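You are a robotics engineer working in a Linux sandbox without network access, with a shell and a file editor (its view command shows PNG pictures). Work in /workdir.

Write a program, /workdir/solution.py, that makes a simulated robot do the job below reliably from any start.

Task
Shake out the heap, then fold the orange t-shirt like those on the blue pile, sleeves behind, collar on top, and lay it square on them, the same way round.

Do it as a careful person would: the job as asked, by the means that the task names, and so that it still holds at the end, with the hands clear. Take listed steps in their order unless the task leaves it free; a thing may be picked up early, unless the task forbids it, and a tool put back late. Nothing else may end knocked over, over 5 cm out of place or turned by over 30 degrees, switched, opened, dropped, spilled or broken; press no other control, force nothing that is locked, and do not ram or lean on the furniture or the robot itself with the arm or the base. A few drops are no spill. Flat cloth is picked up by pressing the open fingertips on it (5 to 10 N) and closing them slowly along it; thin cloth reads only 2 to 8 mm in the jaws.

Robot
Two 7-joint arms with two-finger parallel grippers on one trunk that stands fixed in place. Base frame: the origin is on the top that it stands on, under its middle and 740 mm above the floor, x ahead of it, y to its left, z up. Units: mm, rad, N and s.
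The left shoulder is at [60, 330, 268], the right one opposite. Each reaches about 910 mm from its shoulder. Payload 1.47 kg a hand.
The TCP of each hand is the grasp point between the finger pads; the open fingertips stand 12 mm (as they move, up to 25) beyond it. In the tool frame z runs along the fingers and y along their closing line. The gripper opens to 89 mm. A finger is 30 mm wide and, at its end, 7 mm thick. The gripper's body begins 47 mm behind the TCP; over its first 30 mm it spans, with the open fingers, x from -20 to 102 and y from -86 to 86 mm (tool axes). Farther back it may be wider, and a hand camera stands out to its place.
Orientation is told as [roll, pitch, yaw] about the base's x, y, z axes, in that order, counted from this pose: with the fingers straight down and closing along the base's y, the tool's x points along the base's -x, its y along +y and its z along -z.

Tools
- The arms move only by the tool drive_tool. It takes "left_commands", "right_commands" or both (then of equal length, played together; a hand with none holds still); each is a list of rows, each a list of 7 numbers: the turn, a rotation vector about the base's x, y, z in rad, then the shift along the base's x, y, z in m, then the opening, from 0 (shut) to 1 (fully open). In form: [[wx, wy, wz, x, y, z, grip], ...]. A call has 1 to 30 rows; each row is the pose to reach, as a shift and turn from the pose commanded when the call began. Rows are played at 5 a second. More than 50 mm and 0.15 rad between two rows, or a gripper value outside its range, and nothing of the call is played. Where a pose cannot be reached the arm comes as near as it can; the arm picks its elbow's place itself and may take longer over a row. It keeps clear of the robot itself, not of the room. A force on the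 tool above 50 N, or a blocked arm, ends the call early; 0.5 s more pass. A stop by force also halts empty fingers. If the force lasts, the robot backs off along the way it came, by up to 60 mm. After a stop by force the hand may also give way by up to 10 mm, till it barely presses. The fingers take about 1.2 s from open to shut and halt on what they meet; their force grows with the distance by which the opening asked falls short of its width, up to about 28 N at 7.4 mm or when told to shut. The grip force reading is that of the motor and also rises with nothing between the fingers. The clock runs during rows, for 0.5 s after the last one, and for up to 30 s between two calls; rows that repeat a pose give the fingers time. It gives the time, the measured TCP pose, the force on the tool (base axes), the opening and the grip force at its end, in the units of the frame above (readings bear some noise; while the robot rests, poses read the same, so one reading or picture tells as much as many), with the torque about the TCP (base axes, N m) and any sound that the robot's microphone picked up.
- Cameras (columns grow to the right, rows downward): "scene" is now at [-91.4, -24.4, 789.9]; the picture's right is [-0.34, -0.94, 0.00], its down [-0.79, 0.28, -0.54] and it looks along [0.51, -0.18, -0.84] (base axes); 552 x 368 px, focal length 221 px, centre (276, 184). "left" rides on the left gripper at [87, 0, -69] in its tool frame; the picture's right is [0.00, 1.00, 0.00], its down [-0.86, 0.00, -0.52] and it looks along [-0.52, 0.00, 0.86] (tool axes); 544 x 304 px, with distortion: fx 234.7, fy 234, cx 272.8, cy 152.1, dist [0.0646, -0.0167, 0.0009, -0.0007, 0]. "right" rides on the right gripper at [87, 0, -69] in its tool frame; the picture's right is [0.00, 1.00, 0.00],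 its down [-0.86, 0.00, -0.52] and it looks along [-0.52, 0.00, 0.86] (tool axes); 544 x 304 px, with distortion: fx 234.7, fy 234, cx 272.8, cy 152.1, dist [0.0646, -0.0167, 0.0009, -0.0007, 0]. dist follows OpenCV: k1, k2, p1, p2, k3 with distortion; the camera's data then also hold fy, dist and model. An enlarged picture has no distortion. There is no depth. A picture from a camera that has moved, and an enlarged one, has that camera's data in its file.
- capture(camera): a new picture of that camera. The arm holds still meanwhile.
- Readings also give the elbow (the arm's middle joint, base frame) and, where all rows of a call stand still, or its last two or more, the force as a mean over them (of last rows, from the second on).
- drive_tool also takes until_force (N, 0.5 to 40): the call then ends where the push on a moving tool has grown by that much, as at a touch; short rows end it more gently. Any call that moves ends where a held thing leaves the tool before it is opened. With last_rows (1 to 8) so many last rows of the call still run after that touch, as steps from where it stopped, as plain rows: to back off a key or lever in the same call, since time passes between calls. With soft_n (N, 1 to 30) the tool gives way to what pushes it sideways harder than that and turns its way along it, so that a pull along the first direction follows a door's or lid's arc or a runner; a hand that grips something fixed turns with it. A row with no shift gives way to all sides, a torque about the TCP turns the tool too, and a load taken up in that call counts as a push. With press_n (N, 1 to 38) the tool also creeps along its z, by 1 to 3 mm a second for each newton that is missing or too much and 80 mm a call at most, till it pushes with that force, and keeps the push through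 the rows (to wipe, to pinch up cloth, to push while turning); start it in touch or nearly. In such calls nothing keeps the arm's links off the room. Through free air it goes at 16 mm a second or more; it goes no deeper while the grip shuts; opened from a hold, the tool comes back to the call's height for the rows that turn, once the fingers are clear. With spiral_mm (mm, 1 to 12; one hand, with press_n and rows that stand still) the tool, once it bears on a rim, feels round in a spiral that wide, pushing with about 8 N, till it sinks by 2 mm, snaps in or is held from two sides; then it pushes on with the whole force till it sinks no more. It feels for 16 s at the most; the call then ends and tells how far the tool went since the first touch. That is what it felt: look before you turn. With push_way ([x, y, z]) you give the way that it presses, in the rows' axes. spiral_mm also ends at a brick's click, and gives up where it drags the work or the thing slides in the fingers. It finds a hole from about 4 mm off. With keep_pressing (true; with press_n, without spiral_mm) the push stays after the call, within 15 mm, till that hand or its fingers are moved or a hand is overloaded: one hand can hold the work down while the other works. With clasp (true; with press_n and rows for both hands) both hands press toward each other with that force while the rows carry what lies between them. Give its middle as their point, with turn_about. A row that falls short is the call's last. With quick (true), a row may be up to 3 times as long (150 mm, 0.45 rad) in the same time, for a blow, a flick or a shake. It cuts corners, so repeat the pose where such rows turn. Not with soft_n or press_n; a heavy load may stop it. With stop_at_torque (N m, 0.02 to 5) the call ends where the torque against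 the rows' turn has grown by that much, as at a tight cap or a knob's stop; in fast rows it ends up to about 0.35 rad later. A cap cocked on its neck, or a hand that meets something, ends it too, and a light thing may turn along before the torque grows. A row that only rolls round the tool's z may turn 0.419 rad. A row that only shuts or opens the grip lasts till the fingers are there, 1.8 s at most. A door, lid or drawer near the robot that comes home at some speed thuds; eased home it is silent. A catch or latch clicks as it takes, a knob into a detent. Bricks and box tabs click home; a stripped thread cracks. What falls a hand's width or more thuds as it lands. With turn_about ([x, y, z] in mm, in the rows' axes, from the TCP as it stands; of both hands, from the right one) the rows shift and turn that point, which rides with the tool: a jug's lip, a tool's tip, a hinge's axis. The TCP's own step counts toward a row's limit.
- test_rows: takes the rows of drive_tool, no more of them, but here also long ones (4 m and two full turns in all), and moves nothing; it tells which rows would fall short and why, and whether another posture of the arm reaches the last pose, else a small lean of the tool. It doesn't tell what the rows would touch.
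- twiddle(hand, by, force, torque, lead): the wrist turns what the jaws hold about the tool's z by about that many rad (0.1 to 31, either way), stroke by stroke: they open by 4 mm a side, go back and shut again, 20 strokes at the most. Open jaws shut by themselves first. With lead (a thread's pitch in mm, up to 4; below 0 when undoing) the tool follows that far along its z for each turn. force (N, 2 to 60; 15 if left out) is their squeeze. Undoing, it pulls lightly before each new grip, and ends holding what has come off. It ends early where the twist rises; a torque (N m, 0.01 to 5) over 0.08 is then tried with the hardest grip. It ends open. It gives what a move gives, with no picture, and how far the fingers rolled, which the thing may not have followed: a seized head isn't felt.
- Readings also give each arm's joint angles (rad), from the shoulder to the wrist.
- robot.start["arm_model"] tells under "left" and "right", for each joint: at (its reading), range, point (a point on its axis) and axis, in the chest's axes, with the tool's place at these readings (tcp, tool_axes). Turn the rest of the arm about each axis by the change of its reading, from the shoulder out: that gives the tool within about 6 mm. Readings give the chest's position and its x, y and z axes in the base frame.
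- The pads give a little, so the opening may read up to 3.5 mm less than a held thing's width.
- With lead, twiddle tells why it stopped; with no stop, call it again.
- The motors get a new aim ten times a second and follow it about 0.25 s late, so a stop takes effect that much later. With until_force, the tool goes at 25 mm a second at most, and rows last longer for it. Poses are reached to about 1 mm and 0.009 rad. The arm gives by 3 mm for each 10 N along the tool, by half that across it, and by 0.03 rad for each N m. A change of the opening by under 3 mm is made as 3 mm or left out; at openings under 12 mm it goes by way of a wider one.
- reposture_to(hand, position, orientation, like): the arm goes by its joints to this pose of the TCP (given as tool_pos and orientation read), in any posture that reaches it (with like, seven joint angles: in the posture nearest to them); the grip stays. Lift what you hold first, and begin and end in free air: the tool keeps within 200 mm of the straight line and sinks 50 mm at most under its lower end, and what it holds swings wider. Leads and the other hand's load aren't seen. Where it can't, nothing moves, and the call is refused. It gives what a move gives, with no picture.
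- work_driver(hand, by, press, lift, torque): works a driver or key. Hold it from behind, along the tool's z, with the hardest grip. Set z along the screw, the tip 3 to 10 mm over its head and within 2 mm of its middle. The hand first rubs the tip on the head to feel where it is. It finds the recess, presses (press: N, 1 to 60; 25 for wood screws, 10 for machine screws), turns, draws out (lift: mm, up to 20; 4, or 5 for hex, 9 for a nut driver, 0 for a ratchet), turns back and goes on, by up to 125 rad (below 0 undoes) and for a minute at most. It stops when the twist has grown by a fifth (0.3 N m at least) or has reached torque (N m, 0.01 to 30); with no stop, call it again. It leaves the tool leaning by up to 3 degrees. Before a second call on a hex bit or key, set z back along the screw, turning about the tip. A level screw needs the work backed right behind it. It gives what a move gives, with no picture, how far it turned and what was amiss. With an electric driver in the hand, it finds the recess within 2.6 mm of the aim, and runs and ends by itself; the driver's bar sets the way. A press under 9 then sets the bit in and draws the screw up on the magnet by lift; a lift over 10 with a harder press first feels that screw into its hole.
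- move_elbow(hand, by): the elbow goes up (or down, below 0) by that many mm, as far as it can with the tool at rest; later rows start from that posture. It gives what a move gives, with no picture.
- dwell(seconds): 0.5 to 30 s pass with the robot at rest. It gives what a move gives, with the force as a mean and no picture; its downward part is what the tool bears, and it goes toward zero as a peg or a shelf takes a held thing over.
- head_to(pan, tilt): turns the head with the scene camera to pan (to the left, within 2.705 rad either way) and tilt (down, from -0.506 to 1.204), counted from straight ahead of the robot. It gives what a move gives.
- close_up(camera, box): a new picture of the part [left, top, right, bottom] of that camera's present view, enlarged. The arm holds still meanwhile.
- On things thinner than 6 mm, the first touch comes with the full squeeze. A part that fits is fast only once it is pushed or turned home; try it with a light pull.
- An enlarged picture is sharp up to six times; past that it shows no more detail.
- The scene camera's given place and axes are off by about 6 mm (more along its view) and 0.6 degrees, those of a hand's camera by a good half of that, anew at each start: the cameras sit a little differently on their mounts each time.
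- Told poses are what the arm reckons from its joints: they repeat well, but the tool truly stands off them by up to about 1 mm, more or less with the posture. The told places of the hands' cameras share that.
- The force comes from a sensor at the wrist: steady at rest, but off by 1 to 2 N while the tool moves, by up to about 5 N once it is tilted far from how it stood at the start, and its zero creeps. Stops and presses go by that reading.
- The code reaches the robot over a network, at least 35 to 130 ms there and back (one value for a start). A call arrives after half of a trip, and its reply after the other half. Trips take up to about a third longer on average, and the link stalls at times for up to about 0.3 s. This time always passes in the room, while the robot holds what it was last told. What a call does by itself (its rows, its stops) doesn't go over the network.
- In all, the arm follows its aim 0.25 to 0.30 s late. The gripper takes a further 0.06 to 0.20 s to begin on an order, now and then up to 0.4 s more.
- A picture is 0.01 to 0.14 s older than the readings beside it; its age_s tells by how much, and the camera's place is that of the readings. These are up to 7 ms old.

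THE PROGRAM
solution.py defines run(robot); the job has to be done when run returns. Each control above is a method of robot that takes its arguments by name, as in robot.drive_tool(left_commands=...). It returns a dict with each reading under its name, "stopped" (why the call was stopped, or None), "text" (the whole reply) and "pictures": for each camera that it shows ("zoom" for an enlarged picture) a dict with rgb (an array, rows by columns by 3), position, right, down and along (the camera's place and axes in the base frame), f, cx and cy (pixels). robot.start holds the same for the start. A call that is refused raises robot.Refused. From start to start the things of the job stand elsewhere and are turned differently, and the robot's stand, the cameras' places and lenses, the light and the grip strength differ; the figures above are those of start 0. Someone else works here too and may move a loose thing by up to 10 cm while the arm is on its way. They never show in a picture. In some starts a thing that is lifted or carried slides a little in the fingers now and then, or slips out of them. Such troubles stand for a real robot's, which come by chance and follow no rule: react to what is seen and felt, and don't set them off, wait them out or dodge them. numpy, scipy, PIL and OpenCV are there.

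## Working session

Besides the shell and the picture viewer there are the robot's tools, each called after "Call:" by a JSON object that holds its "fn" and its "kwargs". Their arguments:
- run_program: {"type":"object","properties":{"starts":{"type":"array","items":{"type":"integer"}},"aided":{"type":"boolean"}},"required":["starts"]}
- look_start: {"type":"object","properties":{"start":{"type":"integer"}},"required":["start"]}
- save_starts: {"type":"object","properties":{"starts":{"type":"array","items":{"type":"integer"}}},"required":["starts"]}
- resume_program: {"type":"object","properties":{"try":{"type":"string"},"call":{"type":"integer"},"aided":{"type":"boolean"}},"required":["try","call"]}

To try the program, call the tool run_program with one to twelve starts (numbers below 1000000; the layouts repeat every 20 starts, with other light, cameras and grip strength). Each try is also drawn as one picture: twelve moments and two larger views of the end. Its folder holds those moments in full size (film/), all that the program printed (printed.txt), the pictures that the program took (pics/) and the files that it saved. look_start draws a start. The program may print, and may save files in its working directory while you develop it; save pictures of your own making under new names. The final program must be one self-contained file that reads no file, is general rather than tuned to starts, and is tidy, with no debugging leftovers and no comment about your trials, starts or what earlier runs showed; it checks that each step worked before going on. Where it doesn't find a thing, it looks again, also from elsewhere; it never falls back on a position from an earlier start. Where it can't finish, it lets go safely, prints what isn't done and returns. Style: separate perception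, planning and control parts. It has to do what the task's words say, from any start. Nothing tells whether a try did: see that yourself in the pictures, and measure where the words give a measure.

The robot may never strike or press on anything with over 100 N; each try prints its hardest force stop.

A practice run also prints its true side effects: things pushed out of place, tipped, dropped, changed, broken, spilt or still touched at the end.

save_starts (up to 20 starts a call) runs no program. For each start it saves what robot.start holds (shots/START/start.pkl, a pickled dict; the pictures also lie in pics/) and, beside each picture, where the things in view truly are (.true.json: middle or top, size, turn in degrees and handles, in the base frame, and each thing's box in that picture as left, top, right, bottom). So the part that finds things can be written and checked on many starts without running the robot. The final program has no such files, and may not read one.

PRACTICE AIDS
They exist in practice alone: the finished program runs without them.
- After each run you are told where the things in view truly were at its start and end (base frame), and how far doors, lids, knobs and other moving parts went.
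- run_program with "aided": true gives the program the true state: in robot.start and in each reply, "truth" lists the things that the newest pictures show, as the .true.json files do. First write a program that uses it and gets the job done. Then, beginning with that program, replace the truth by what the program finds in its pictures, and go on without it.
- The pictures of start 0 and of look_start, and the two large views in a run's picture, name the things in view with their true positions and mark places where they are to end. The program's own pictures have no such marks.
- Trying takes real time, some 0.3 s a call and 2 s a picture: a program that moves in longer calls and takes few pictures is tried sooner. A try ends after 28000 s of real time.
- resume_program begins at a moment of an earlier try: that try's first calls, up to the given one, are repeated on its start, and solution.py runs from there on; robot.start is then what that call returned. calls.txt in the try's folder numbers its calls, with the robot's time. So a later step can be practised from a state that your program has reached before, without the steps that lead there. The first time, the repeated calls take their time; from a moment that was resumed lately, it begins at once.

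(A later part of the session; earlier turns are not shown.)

View /workdir/tmp/m.png

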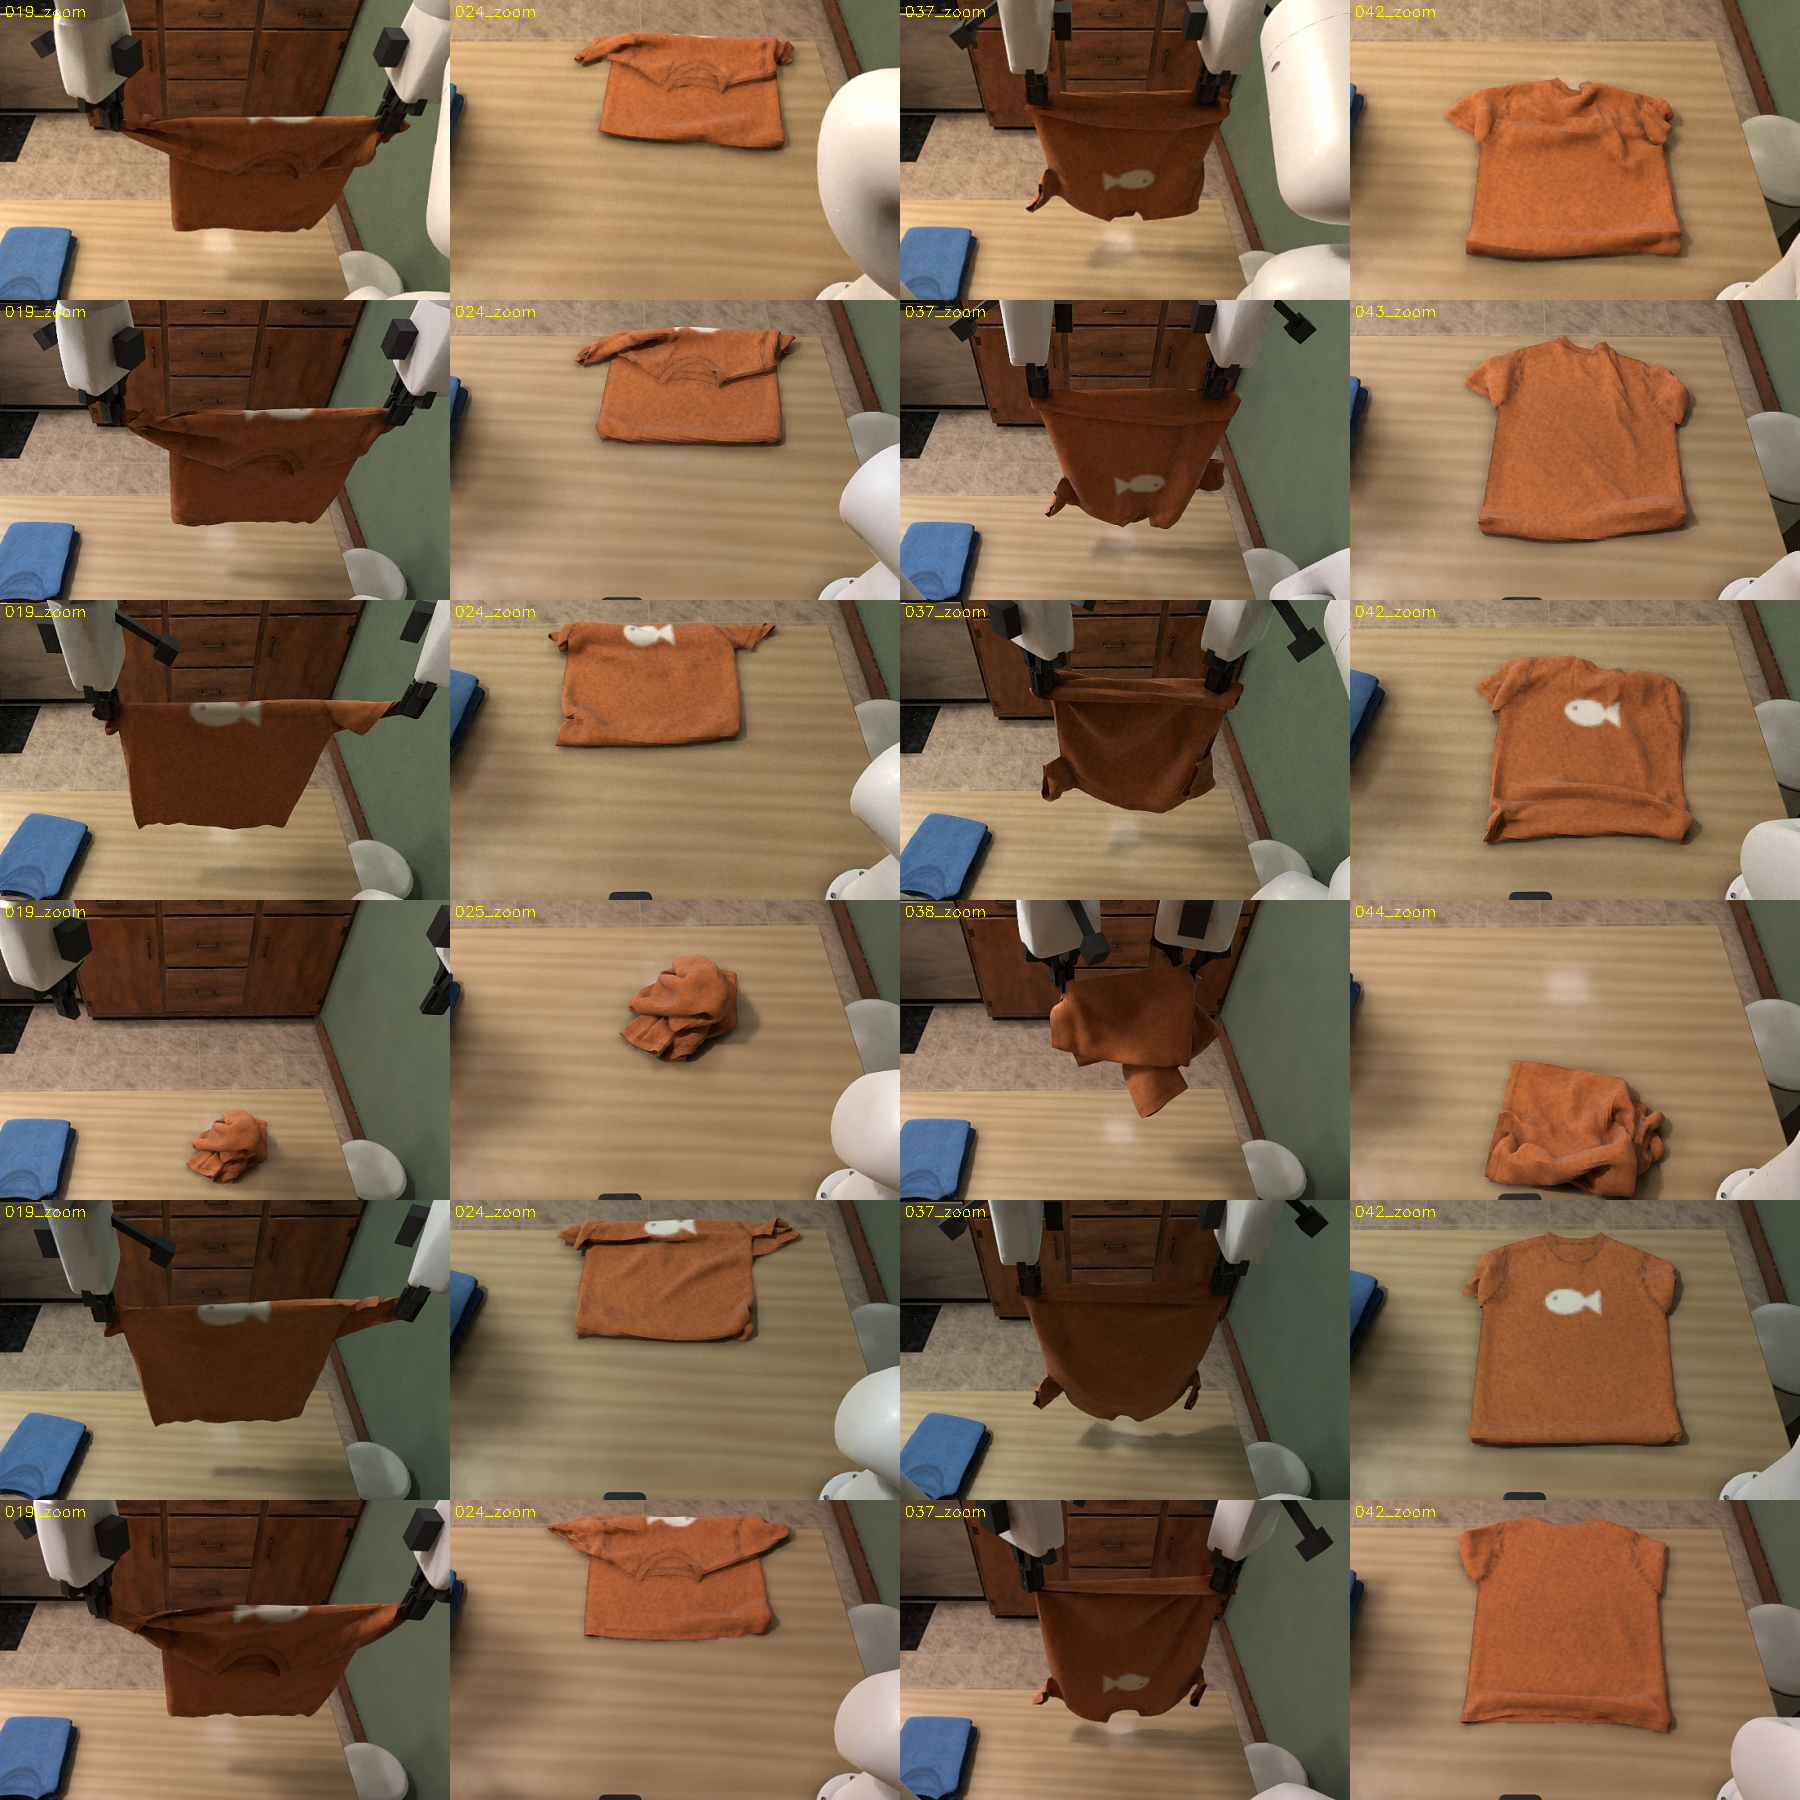

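View /workdir/tmp/m2.png

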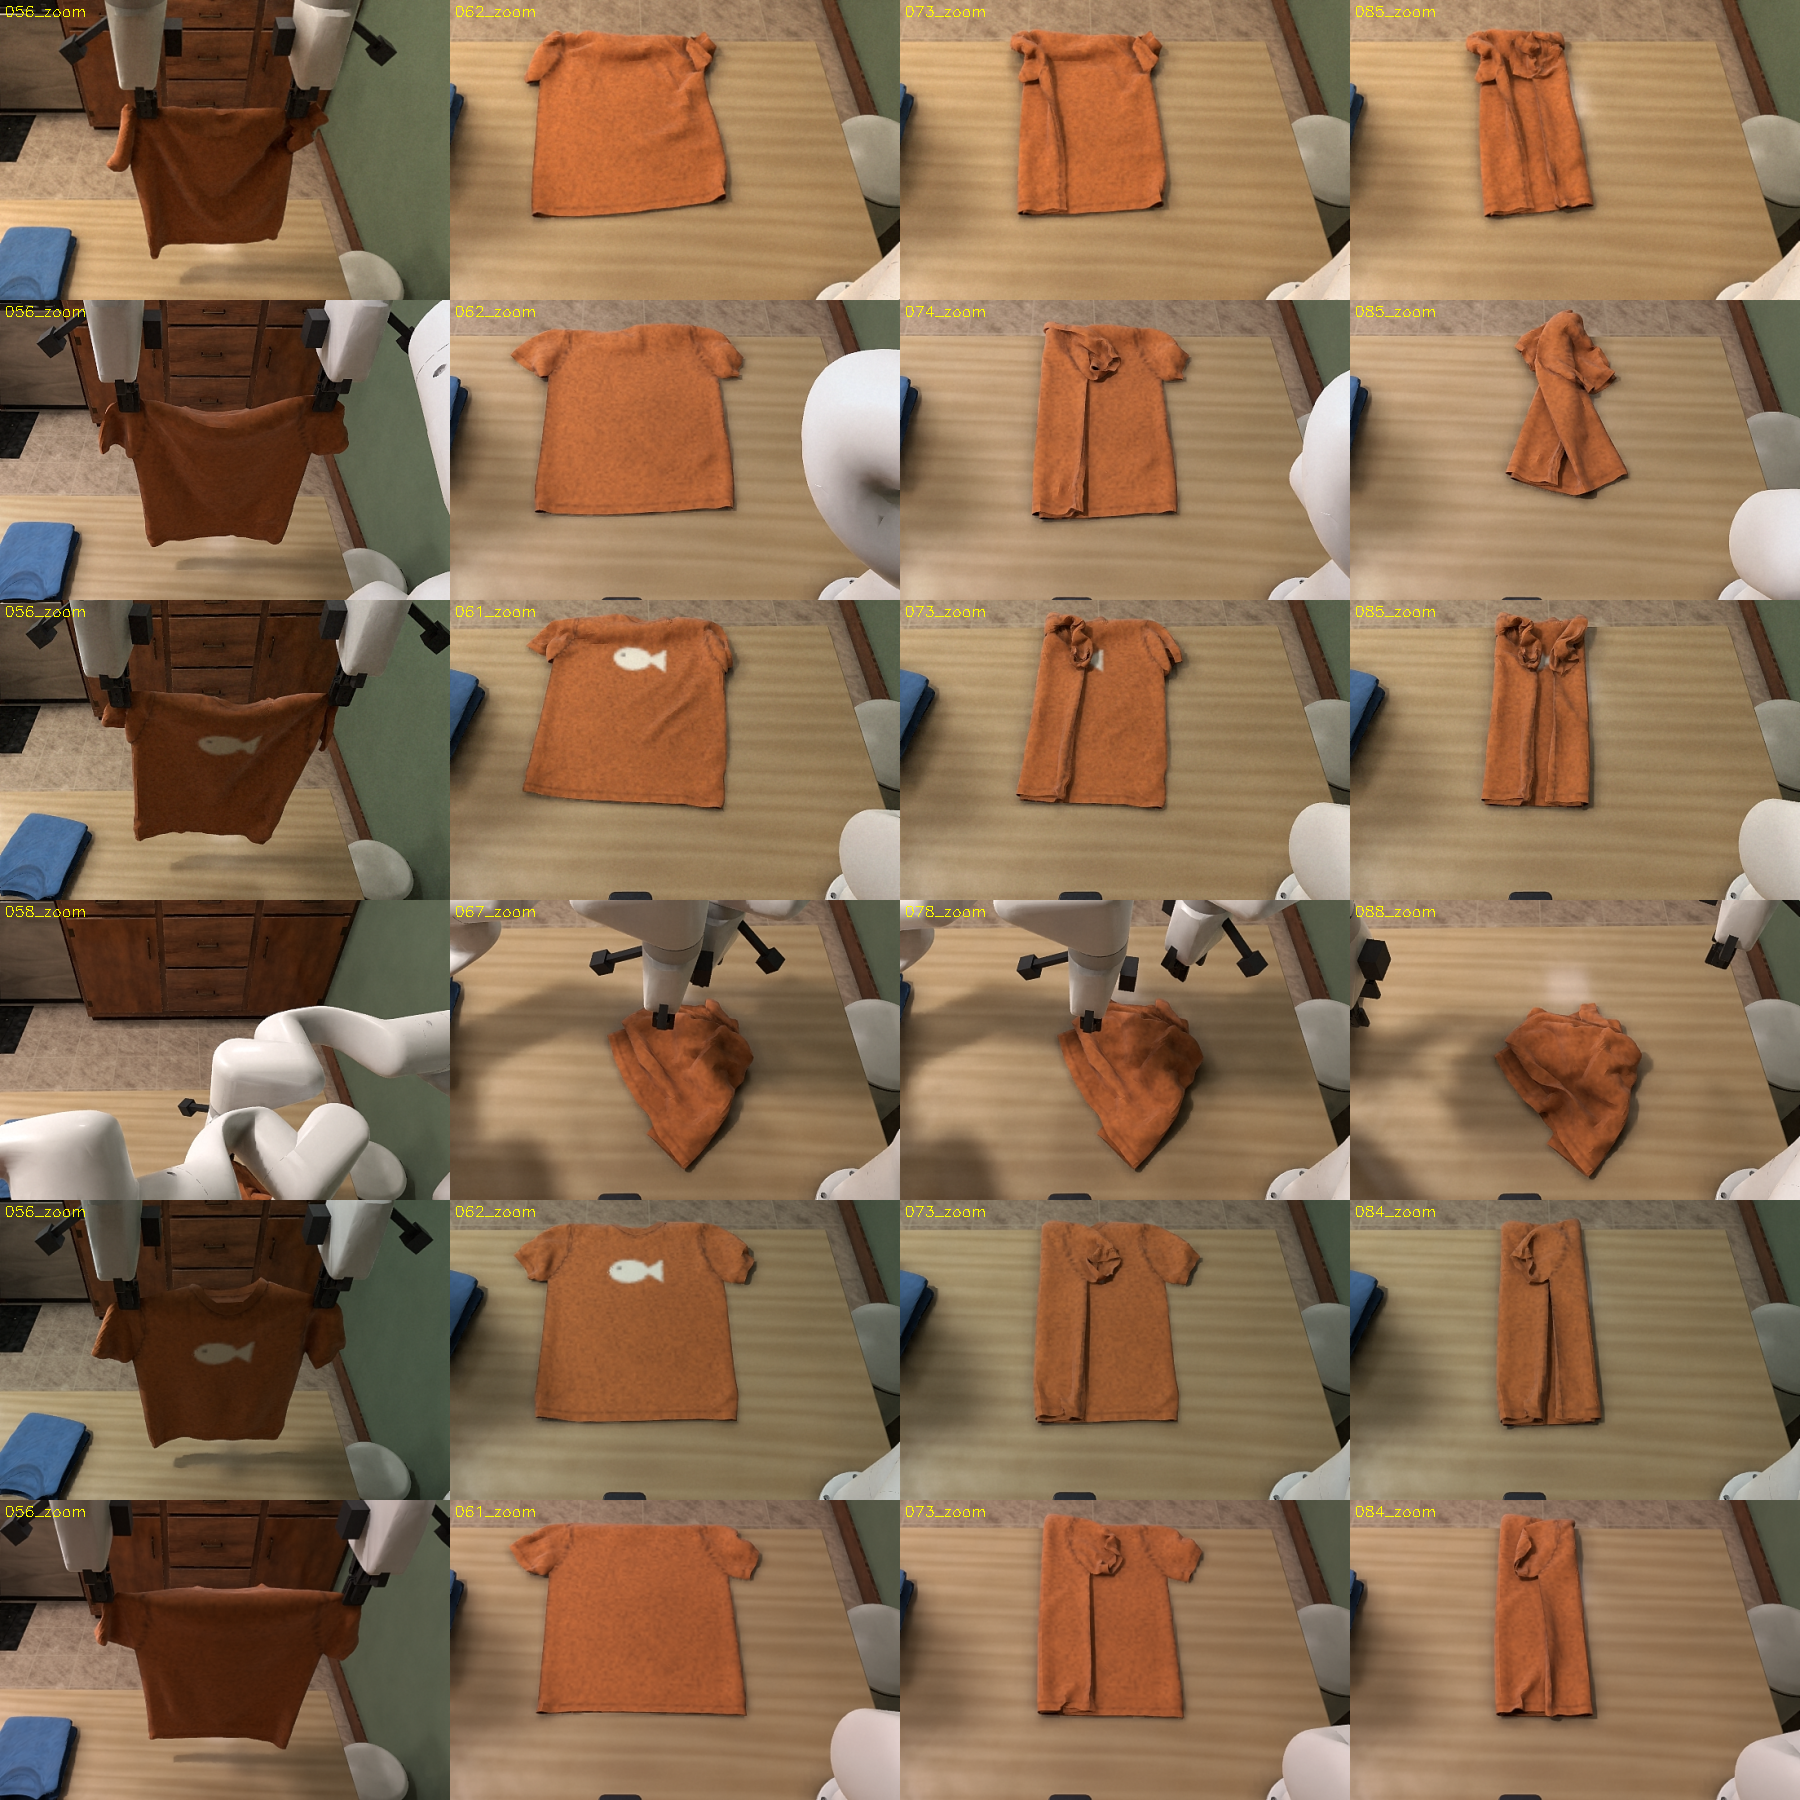

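```bash
cd /workdir && ls && cat lib1.py
```

```text
kin.py
lib0.py
lib1.py
mock.py
mont.py
pics
runs
shots
solution.py
start0
tmp
tv.py
import time, pickle, os, json
import numpy as np, cv2
from scipy.spatial.transform import Rotation as Rot
PI=np.pi
HANDS=("left","right")
SH={"left":np.array([60.,330.]),"right":np.array([60.,-330.])}
LOG=open("log.txt","a")
def log(*a):
    print(*a,file=LOG,flush=True)
def variant():
    import re
    return int(re.findall(r"start(\d+)",os.getcwd())[0])
def unit(v): v=np.asarray(v,float); return v/max(1e-9,np.linalg.norm(v))
def perp(v): return np.array([-v[1],v[0]])
def ang(v): return float(np.arctan2(v[1],v[0]))
def dirv(a): return np.array([np.cos(a),np.sin(a)])
def wrap(a): return (a+PI)%(2*PI)-PI
def ext(w): return 12+np.sqrt(55**2-(35.465-(88.8-w)/2)**2)-42.04
# state vector: x y z yaw leanx leany opening ; lean = direction the fingers swing to, times angle
def rot_of(s): return Rot.from_rotvec([s[5],-s[4],0])*Rot.from_euler("z",s[3])
def azim(h,p): return ang(np.asarray(p[:2])-SH[h])
class Ctl:
    def __init__(s,robot):
        s.r=robot; s.last=robot.start; s.n=0; s.st={}
        for h in HANDS:
            w=robot.start[h+"_width"]
            s.st[h]=np.zeros(7); s.st[h][6]=0. if w<15 else w
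            j7=robot.start[h+"_joint angles"][6]
            s.st[h][3]=azim(h,robot.start[h+"_tool_pos"])+PI+(j7 if h=="left" else -j7)
        s.sync()
    def sync(s):
        for h in HANDS:
            R=Rot.from_euler("xyz",s.last[h+"_orientation"]); f=R.apply([0,0,-1.])
            a=np.arctan2(np.hypot(f[0],f[1]),-f[2]); lean=unit(f[:2])*a
            yaw=(Rot.from_rotvec([lean[1],-lean[0],0]).inv()*R).as_rotvec()[2]
            o=s.st[h]
            s.st[h]=np.array([*s.last[h+"_tool_pos"],o[3]+wrap(yaw-o[3]),*lean,o[6]])
    def pos(s,h): return s.st[h][:3].copy()
    def width(s,h): return s.last[h+"_width"]
    def force(s,h): return np.array(s.last[h+"_ft_force"])
    def call(s,name,**k):
        t=time.time()
        r=getattr(s.r,name)(**k)
        s.n+=1
        if "left_tool_pos" in r: s.last=r; s.sync()
        f=lambda v:" ".join(f"{x:.0f}" for x in v)
        g=lambda v:" ".join(f"{x:.1f}" for x in v)
        log(f"[{s.n}] {name} t={r.get('time')} real={time.time()-t:.0f}",r.get('stopped') or "",
            *[f"|{h[0]} {f(s.st[h][:3])} y{s.st[h][3]:.2f} F {g(r[h+'_ft_force'])} w{r[h+'_width']}" for h in HANDS if h+'_tool_pos' in r],
            *[f"{k}:{r[k]}" for k in r if "sound" in k or "short" in k])
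        return r
    def truth(s):
        for t in s.last.get("truth") or []:
            if t["name"].startswith("orange"): return t
    def tlog(s,tag):
        t=s.truth()
        if t: log("  TRUTH",tag,np.array(t["own_corners"]).astype(int).tolist(),"neck",t.get("neck"),"open",t["lies_open"],{k:v for k,v in t.items() if k not in("name","centre","corners","own_corners","neck","lies_open")})
    def path(s,step=48.,turn=0.145,hold=0,**kw):
        way={h:kw.pop(h) for h in HANDS if h in kw}
        way={h:([w] if isinstance(w,dict) else w) for h,w in way.items()}
        if kw.get("quick") and turn==0.145: turn=0.36
        if kw.get("quick") and step==48: step=110
        cur={h:s.st[h].copy() for h in way}; poses={h:[] for h in way}
        for i in range(max(len(w) for w in way.values())):
            tgt={}; n=1
            for h,w in way.items():
                d=w[i] if i<len(w) else {}
                t=cur[h].copy()
                if "p" in d: t[:len(d["p"])]=d["p"]
                if "z" in d: t[2]=d["z"]
                if "d" in d: t[:3]+=d["d"]
                if "yaw" in d: t[3]=d["yaw"]
                if "lean" in d: t[4:6]=d["lean"]
                if "w" in d: t[6]=d["w"]
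                tgt[h]=t; e=t-cur[h]
                n=max(n,d.get("n",1),int(np.ceil(np.linalg.norm(e[:3])/step)),int(np.ceil((np.linalg.norm(e[3:6])*1.0+0.25*min(abs(e[3]),np.linalg.norm(e[4:6])))/turn)))
            for h in way: poses[h]+=[cur[h]+(tgt[h]-cur[h])*k/n for k in range(1,n+1)]
            cur=tgt
        for h in way: poses[h]+=[poses[h][-1]]*hold
        return s.play(poses,**kw)
    def play(s,poses,**kw):
        N=len(next(iter(poses.values())))
        base={h:s.st[h].copy() for h in poses}
        for a in range(0,N,30):
            cmd={}
            for h,ps in poses.items():
                b=base[h]; ri=rot_of(b).inv(); rows=[]; prev=np.zeros(3)
                for p in ps[a:a+30]:
                    rv=(rot_of(p)*ri).as_rotvec(); m=np.linalg.norm(rv)
                    if m>1e-6:
                        alt=rv*(1-2*PI/m)
                        if np.linalg.norm(alt-prev)<np.linalg.norm(rv-prev): rv=alt
                    prev=rv
                    rows.append([*map(float,rv),*map(float,(p[:3]-b[:3])/1000),float(np.clip(p[6]/88.8,0,1))])
                cmd[h+"_commands"]=rows
                base[h]=ps[a:a+30][-1].copy(); s.st[h]=base[h].copy()
            r=s.call("drive_tool",**cmd,**kw)
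            for h in poses:
                e=np.linalg.norm(s.st[h][:3]-base[h][:3])
                if e>8 and "press_n" not in kw and not r["stopped"]: log("  SHORT",h,round(e),base[h].round(1),s.last[h+"_joint angles"])
            if r["stopped"]: break
        return r
    def snap(s,cam): return s.call("capture",camera=cam)["pictures"][cam]
    def zoom(s,cam,box): return s.call("close_up",camera=cam,box=[int(b) for b in box])["pictures"]["zoom"]
    def head(s,pan,tilt):
        s.call("head_to",pan=pan,tilt=tilt); s.scene=s.snap("scene")
    def view(s,pts): return s.zoom("scene",box_of(s.scene,pts))
def project(pic,P):
    d=np.asarray(P,float)-pic["position"]
    z=np.maximum(d@pic["along"],1e-3); x=d@pic["right"]/z; y=d@pic["down"]/z
    if pic.get("dist") is not None:
        k1,k2,p1,p2,k3=pic["dist"]; r2=np.minimum(x*x+y*y,2.5); a=1+k1*r2+k2*r2**2+k3*r2**3
        x,y=x*a+2*p1*x*y+p2*(r2+2*x*x), y*a+p1*(r2+2*y*y)+2*p2*x*y
    return np.stack([pic["cx"]+pic["f"]*x,pic["cy"]+pic.get("fy",pic["f"])*y],-1)
def box_of(pic,pts):
    uv=project(pic,pts); h,w=pic["rgb"].shape[:2]
    return [max(0,uv[:,0].min()),max(0,uv[:,1].min()),min(w,uv[:,0].max()),min(h,uv[:,1].max())]
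X1,Y1,RES=640.,340.,2.
GX,GY=np.meshgrid(np.arange(X1,40,-RES),np.arange(Y1,-440,-RES),indexing="ij")
AREA=[(120,-400,0),(610,-400,0),(120,250,0),(610,250,0)]
def topview(pic,z=5.):
    uv=project(pic,np.stack([GX,GY,GX*0+z],-1)).astype(np.float32)-0.5
    return cv2.remap(pic["rgb"],uv[...,0],uv[...,1],cv2.INTER_LINEAR)
def to_xy(cr): cr=np.asarray(cr,float); return np.stack([X1-cr[...,1]*RES,Y1-cr[...,0]*RES],-1)
def to_px(p): p=np.asarray(p,float); return np.stack([(Y1-p[...,1])/RES,(X1-p[...,0])/RES],-1)
def shirt_mask(T):
    f=cv2.GaussianBlur(T.astype(np.float32),(0,0),0.7)+4
    u=np.log(f[...,0]/f[...,1]); ok=(T.sum(-1)>15)&(GX<585)&(GY>-390)
    tab=ok&(u>0.05)&(u<0.36)&(f[...,1]>60)
    u0=np.median(u[tab])
    m=((u>u0+0.17)&(GX<625)&(GY>-412)).astype(np.uint8)
    m=cv2.morphologyEx(m,cv2.MORPH_OPEN,np.ones((2,2),np.uint8))
    n,lab,stt,_=cv2.connectedComponentsWithStats(m)
    if n<2: return m
    return (lab==1+np.argmax(stt[1:,4])).astype(np.uint8)
def outline(m):
    cs,_=cv2.findContours(m,cv2.RETR_EXTERNAL,cv2.CHAIN_APPROX_NONE)
    return to_xy(max(cs,key=len)[:,0,:])
def tip_dir(m,p,r=45):
    sel=(m>0)&((GX-p[0])**2+(GY-p[1])**2<r*r)
    return unit(p-np.array([GX[sel].mean(),GY[sel].mean()])),sel.sum()*RES*RES/(PI*r*r)
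def tips(m,r=45):
    C=outline(m); k=cv2.getStructuringElement(cv2.MORPH_ELLIPSE,(int(2*r/RES)|1,)*2).astype(np.float32)
    fill=cv2.filter2D(m.astype(np.float32),-1,k/k.sum()); px=to_px(C).round().astype(int); v=fill[px[:,1],px[:,0]]
    out=[]
    for i in np.argsort(v):
        if v[i]>0.42: break
        if all(np.linalg.norm(C[i]-o[0])>45 for o in out): out.append((C[i],tip_dir(m,C[i])[0],v[i]))
    return out
def yaw_for(h,p,close,pref=None):
    """yaw that closes along `close`, nearest to pref"""
    nat=azim(h,p)+PI; pref=nat if pref is None else pref
    y=ang(close)-PI/2
    c=[y+k*PI for k in range(-3,5) if abs(y+k*PI-nat)<2.75]
    return min(c,key=lambda a:abs(a-pref))
def dbg(name,T,pts=(),m=None):
    im=T.copy()
    if m is not None:
        cs,_=cv2.findContours(m,cv2.RETR_EXTERNAL,cv2.CHAIN_APPROX_NONE); cv2.drawContours(im,cs,-1,(0,255,0),1)
    for p in pts: cv2.circle(im,tuple(to_px(p[:2]).round().astype(int).tolist()),3,(0,255,255),-1)
    cv2.imwrite(name+".png",im[...,::-1])
def pinch(c,spec,w=50,press=7,look=True,nclose=6,wig=0.3,z0=0):
    """spec: hand -> (xy, yaw)"""
    c.path(quick=True,**{h:[dict(p=(*p,110),yaw=y,lean=reach_lean(h,p),w=w)] for h,(p,y) in spec.items()})
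    if look:
        for h in spec: c.snap(h)
    c.path(**{h:[dict(z=ext(w)+12+z0),dict(z=ext(w)+2+z0)] for h in spec})
    c.path(press_n=press,**{h:[dict(n=3)]+[dict(w=w*(1-k/nclose),d=(wig*(-1)**k,0,0)) for k in range(1,nclose+1)]+[dict(n=2)] for h in spec})
def reach_lean(h,p):
    d=np.asarray(p[:2])-SH[h]; z=p[2] if len(p)>2 else 60
    for a in np.arange(0,1.2,0.05):
        if np.hypot(np.linalg.norm(d)-246*np.sin(a)-76*np.cos(a),z+246*np.cos(a)-76*np.sin(a)-268)<615: break
    return unit(d)*a
def at(h,p,z,**k): return dict(p=(p[0],p[1],z),lean=reach_lean(h,(p[0],p[1],z)),**k)
def pair(mid,a,span): return {"left":np.array(mid)+dirv(a)*span/2,"right":np.array(mid)-dirv(a)*span/2}
def line(c):
    l,r=c.pos("left"),c.pos("right"); return (l+r)[:2]/2,ang(l-r),np.linalg.norm((l-r)[:2])
def carry(c,way,**kw):
    """way: list of (mid, z, angle, span); the hands turn with their line"""
    m0,a0,s0=line(c); z0=c.pos("left")[2]; y0={h:c.st[h][3]-a0 for h in HANDS}; out={h:[] for h in HANDS}
    for mid,z,a,span in way:
        n=max(1,int(np.ceil(abs(a-a0)/0.3)))
        for k in range(1,n+1):
            f=k/n; aa=a0+f*(a-a0); P=pair(m0+f*(np.array(mid)-m0),aa,s0+f*(span-s0))
            for h in HANDS: out[h].append(at(h,P[h],z0+f*(z-z0),yaw=y0[h]+aa))
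        m0,a0,s0,z0=np.array(mid,float),a,span,z
    return c.path(**out,**kw)
def stretch(c,most=540,f=3):
    m,a,s=line(c); z=c.pos("left")[2]; P=pair(m,a,most)
    c.path(until_force=f,**{h:dict(p=(*P[h],z)) for h in HANDS})
    m,a,s=line(c); log("span",round(s),"tension",(c.force("right")-c.force("left"))[:2]@dirv(a)/2); return s
def release(c,hands=HANDS,w=45,up=110):
    c.path(**{h:[dict(w=w,n=3),dict(n=1),dict(z=up)] for h in hands})
def park(c): c.path(quick=True,**{h:[dict(p=PARK[h]["p"],lean=(0,0),yaw=np.clip(c.st[h][3],1.2,4.9))] for h in HANDS})
def look(c,tag,pts=()):
    T=topview(c.view(AREA)); m=shirt_mask(T); c.tlog(tag); dbg(f"d{c.n:03d}_{tag}",T,pts,m); return T,m
def hangview(c,tag):
    c.view([(380,-350,550),(380,250,550),(380,-350,0),(380,250,0)]); c.tlog(tag)
def shake(c,hands,amp=70,n=3,axis=(0,0,1)):
    a=np.array(axis,float)*amp
    c.path(quick=True,step=149,**{h:[dict(d=-a),dict(d=a)]*n for h in hands})
PARK={"left":dict(p=(380,480,300),yaw=2.8,lean=(0,0)),"right":dict(p=(380,-480,300),yaw=2.8,lean=(0,0))}
```

```bash
cd /workdir && n=$(wc -l < lib1.py); tail -n +$((n+1)) solution.py; cat mock.py; cat kin.py; cat mont.py; cat tv.py
```

```text
def corners(c): return np.array(c.truth()["own_corners"])[:,:2],np.array(c.truth()["neck"])[:2]
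def two(c,P,close,out=True,**k):
    """P: two points; close: closing directions"""
    i=int(np.argmax([p[1]-0.3*p[0] for p in P])); idx={"left":i,"right":1-i}; spec={}
    for h in HANDS:
        j=idx[h]; cam=ang(P[j]-P[1-j]); nat=azim(h,P[j])+PI
        spec[h]=(P[j],yaw_for(h,P[j],close[j],nat+wrap(cam+PI-nat) if out else nat))
    pinch(c,spec,**k); return idx
def run(robot):
    c=Ctl(robot); v=variant()//20%6
    c.path(quick=True,left=PARK["left"],right=PARK["right"])
    c.head(0.0,0.9)
    T,m=look(c,"heap"); K,N=corners(c); C=outline(m)
    tp=tips(m); P=[];D=[]
    for k in (2,3):
        p,d,_=min(tp,key=lambda t:np.linalg.norm(t[0]-K[k]))
        if np.linalg.norm(p-K[k])>45: d=unit(K[k]-K[5-k]); p=K[k]+15*d
        P.append(p-20*d); D.append(perp(d))
    two(c,P,D,w=55,wig=0.3*(v%2))
    m0,a,s=line(c)
    carry(c,[(m0,150,a,s),((350,-100),480,PI/2,220)])
    shake(c,HANDS,amp=120,n=2)
    carry(c,[((350,-100),480,PI/2,330)]); s=stretch(c)-10
    carry(c,[((350,-100),480,PI/2,s)]); shake(c,HANDS,amp=100,n=2); hangview(c,"SS")
    carry(c,[((200,-60),430,PI/2,s),((290,-70),370,PI/2,s),((540,-100),60,PI/2,s)])
    release(c); park(c); T,m=look(c,"laySS"); K,N=corners(c)
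    e=unit(K[1]-K[0]); n=perp(e); n*=np.sign(n@(N-K[0]))
    if v%3==0: P=[K[0]+20*e+8*n,K[1]-20*e+8*n]; D=[n,n]; w=50
    elif v%3==1: P=[K[0]+18*e+14*n,K[1]-18*e+14*n]; D=[n,n]; w=36
    else: P=[K[0]+15*e+15*n,K[1]-15*e+15*n]; D=[unit(n-e),unit(n+e)]; w=50
    two(c,P,D,w=w,wig=0.3*(v%2))
    m0,a,s=line(c)
    carry(c,[(m0,100,a,s),((400,-60),490,PI/2,s-20)]); s=stretch(c,300)-6
    carry(c,[((400,-60),490,PI/2,s)]); shake(c,HANDS,amp=100,n=2,axis=(0,0,1) if v<3 else (1,0,0)); hangview(c,"HH")
    if v%2==0: carry(c,[((620,-70),470,PI/2,s),((540,-70),400,PI/2,s),((215,-70),60,PI/2,s),((160,-70),32,PI/2,s)])
    else: carry(c,[((350,-70),480,PI/2,s),((620,-70),460,PI/2,s),((480,-70),340,PI/2,s),((215,-70),60,PI/2,s),((160,-70),32,PI/2,s)],quick=True)
    release(c); park(c); T,m=look(c,"layHH"); K,N=corners(c)
    c.view([(400,-330,0),(610,-330,0),(400,200,0),(610,200,0)])
    # shoulders
    ax=unit(N-(K[0]+K[1])/2); e=perp(ax); off=[110,146,185,110,146,205][v]; P=[]
    C=outline(m)
    for sg in (1,-1):
        lat=(C-N)@e*sg; o=min(off,lat[(C-N)@ax>-120].max()-20)
        sel=C[np.abs(lat-o)<4]; p=sel[np.argmax(sel@ax)]; P.append(p-10*ax)
    two(c,P,[ax,ax],w=46,wig=0.3*(v%2))
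    m0,a,s=line(c)
    carry(c,[(m0,100,a,s),((380,-60),480,PI/2,s-10)]); s=stretch(c,s+20)-6
    carry(c,[((380,-60),480,PI/2,s)]); shake(c,HANDS,amp=80,n=2); hangview(c,"shoulders")
    carry(c,[((180,-20),450,PI/2,s),((250,-20),385,PI/2,s),((535,-20),70,PI/2,s),((575,-20),32,PI/2,s)])
    release(c); park(c); T,m=look(c,"laysh"); K,N=corners(c)
    # side folds
    for side in (1,-1):
        hm=(K[0]+K[1])/2; ax=unit(N-hm); e=perp(ax)*side
        H=K[:2][np.argmax(K[:2]@e)]; S=K[2:][np.argmax(K[2:]@e)]
        half=[88,80,88,80,88,80][v]
        P={"left":H-10*e+18*ax,"right":S-14*e-16*ax}
        if side<0: P={"right":P["left"],"left":P["right"]}
        if side<0 and v>=3: P={"right":P["left"],"left":P["right"]}
        if side>0 and v>=3: P={"right":P["left"],"left":P["right"]}
        pinch(c,{h:(P[h],yaw_for(h,P[h],e)) for h in HANDS},w=40,wig=0.3*(v%2))
        way={}
        for h in HANDS:
            r=(P[h]-hm)@e-half
            way[h]=[at(h,P[h]-e*r*(1-np.cos(t)),27+0.75*r*np.sin(t)+8*t/PI) for t in np.linspace(0,PI,9)[1:]]
        c.path(**way); release(c,w=36); park(c); T,m=look(c,"fold")
"""Dry run: checks row limits and python errors only."""
import sys,os,pickle,numpy as np,importlib.util,shutil
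from scipy.spatial.transform import Rotation as Rot
sys.path.insert(0,'/workdir')
import tv
class Refused(Exception): pass
class Mock:
    Refused=Refused
    def __init__(s,pic,truth):
        s.start=pickle.load(open('/workdir/shots/0/start.pkl','rb')); s.t=0; s.pic=pic; s.truth=truth
        s.s={k:v for k,v in s.start.items() if k!='pictures'}; s.s['truth']=truth; s.start['truth']=truth
    def out(s,**k): s.s['time']=round(s.t,1); return dict(s.s,pictures={},**k)
    def drive_tool(s,quick=False,**k):
        for h in('left','right'):
            rows=k.get(h+'_commands')
            if not rows: continue
            assert 1<=len(rows)<=30
            r=np.array([[0]*7]+rows); m=3 if quick else 1
            assert np.all(np.linalg.norm(np.diff(r[:,3:6],axis=0),axis=1)<=0.05*m+1e-9),'shift'
            assert np.all(np.linalg.norm(np.diff(r[:,:3],axis=0),axis=1)<=0.15*m+1e-9),('turn',np.linalg.norm(np.diff(r[:,:3],axis=0),axis=1))
            s.s[h+'_tool_pos']=list(np.array(s.s[h+'_tool_pos'])+r[-1,3:6]*1000)
            s.s[h+'_orientation']=list((Rot.from_rotvec(r[-1,:3])*Rot.from_euler('xyz',s.s[h+'_orientation'])).as_euler('xyz'))
            s.s[h+'_width']=max(4,round(r[-1,6]*88.8,1)); n=len(rows)
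        s.t+=0.6+0.2*n; return s.out()
    def capture(s,camera): return dict(stopped=None,pictures={camera:s.start['pictures'][camera]})
    def close_up(s,camera,box): return dict(stopped=None,pictures={'zoom':s.pic})
    def __getattr__(s,n): return lambda **k:s.out()
if __name__=='__main__':
    d='/workdir/tmp/mock_start'+(sys.argv[1] if len(sys.argv)>1 else '0'); shutil.rmtree(d,ignore_errors=True); os.makedirs(d); os.chdir(d)
    sp=importlib.util.spec_from_file_location('sol','/workdir/solution.py'); m=importlib.util.module_from_spec(sp); sp.loader.exec_module(m)
    truth=[dict(name='orange t-shirt',own_corners=[[271,-187,3],[311,103,6],[507,145,7],[499,-251,17]],neck=[476,-109,6],lies_open=.6,centre=[470,-69,10])]
    R=Mock(tv.load('/workdir/runs/006_start46/pics/047_zoom.png'),truth); m.run(R); print('mock ok',R.t)
import pickle,numpy as np
from scipy.spatial.transform import Rotation as Rot
from scipy.optimize import least_squares
M=pickle.load(open('/workdir/shots/0/start.pkl','rb'))['arm_model']
def fk(h,q):
    m=M[h];R=np.eye(3);t=np.zeros(3);pts=[]
    for i in range(7):
        p=np.array(m['point'][i]);a=np.array(m['axis'][i]);a=a/np.linalg.norm(a)
        pts.append(R@p+t+[0,0,268])
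        Ri=Rot.from_rotvec(a*(q[i]-m['at'][i])).as_matrix()
        t=t+R@(p-Ri@p);R=R@Ri
    return R@np.array(m['tcp'])+t+[0,0,268],R@np.array(m['tool_axes']).T,np.array(pts)
if __name__=='__main__':
    for h in M:
        p,R,pts=fk(h,np.zeros(7));print(h,p.round(),R.round(2),pts.round())
import sys,cv2,numpy as np,os
def mont(files,out,cols=3,w=550,h=None):
    ims=[]
    for f in files:
        im=cv2.imread(f) if isinstance(f,str) else f
        hh=h or int(w*0.68)
        s=min(w/im.shape[1],hh/im.shape[0])
        im2=cv2.resize(im,None,fx=s,fy=s,interpolation=cv2.INTER_AREA if s<1 else cv2.INTER_CUBIC)
        c=np.zeros((hh,w,3),np.uint8); c[:min(hh,im2.shape[0]),:min(w,im2.shape[1])]=im2[:hh,:w]
        if isinstance(f,str): cv2.putText(c,os.path.basename(f)[:-4],(4,16),0,0.5,(0,255,255),1)
        ims.append(c)
    while len(ims)%cols: ims.append(ims[0]*0)
    cv2.imwrite(out,np.vstack([np.hstack(ims[i:i+cols]) for i in range(0,len(ims),cols)]))
if __name__=="__main__":
    mont(sys.argv[4:],sys.argv[1],int(sys.argv[2]),int(sys.argv[3]))
import pickle,json,numpy as np,cv2
from lib0 import project
def load(path):
    p=json.load(open(path[:-4]+'.json'))
    for k in ('position','right','down','along','dist'):
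        if k in p: p[k]=np.array(p[k],float)
    p['rgb']=cv2.imread(path)[...,::-1].copy()
    return p
def top(pic,x0=-200,x1=700,y0=-550,y1=650,res=2.,z=0):
    xs=np.arange(x1,x0,-res);ys=np.arange(y1,y0,-res)
    X,Y=np.meshgrid(xs,ys,indexing='ij')
    uv=project(pic,np.stack([X,Y,X*0+z],-1)).astype(np.float32)-0.5
    return cv2.remap(pic['rgb'],uv[...,0],uv[...,1],cv2.INTER_LINEAR)
def grid(im,x1=700,y1=650,res=2.,step=100):
    im=im.copy()
    for x in range(-200,800,step):
        r=int((x1-x)/res); cv2.line(im,(0,r),(im.shape[1],r),(255,255,255),1); cv2.putText(im,str(x),(0,r-2),0,0.35,(255,255,0),1)
    for y in range(-600,800,step):
        c=int((y1-y)/res); cv2.line(im,(c,0),(c,im.shape[0]),(255,255,255),1); cv2.putText(im,str(y),(c+2,10),0,0.35,(255,255,0),1)
    return im
```

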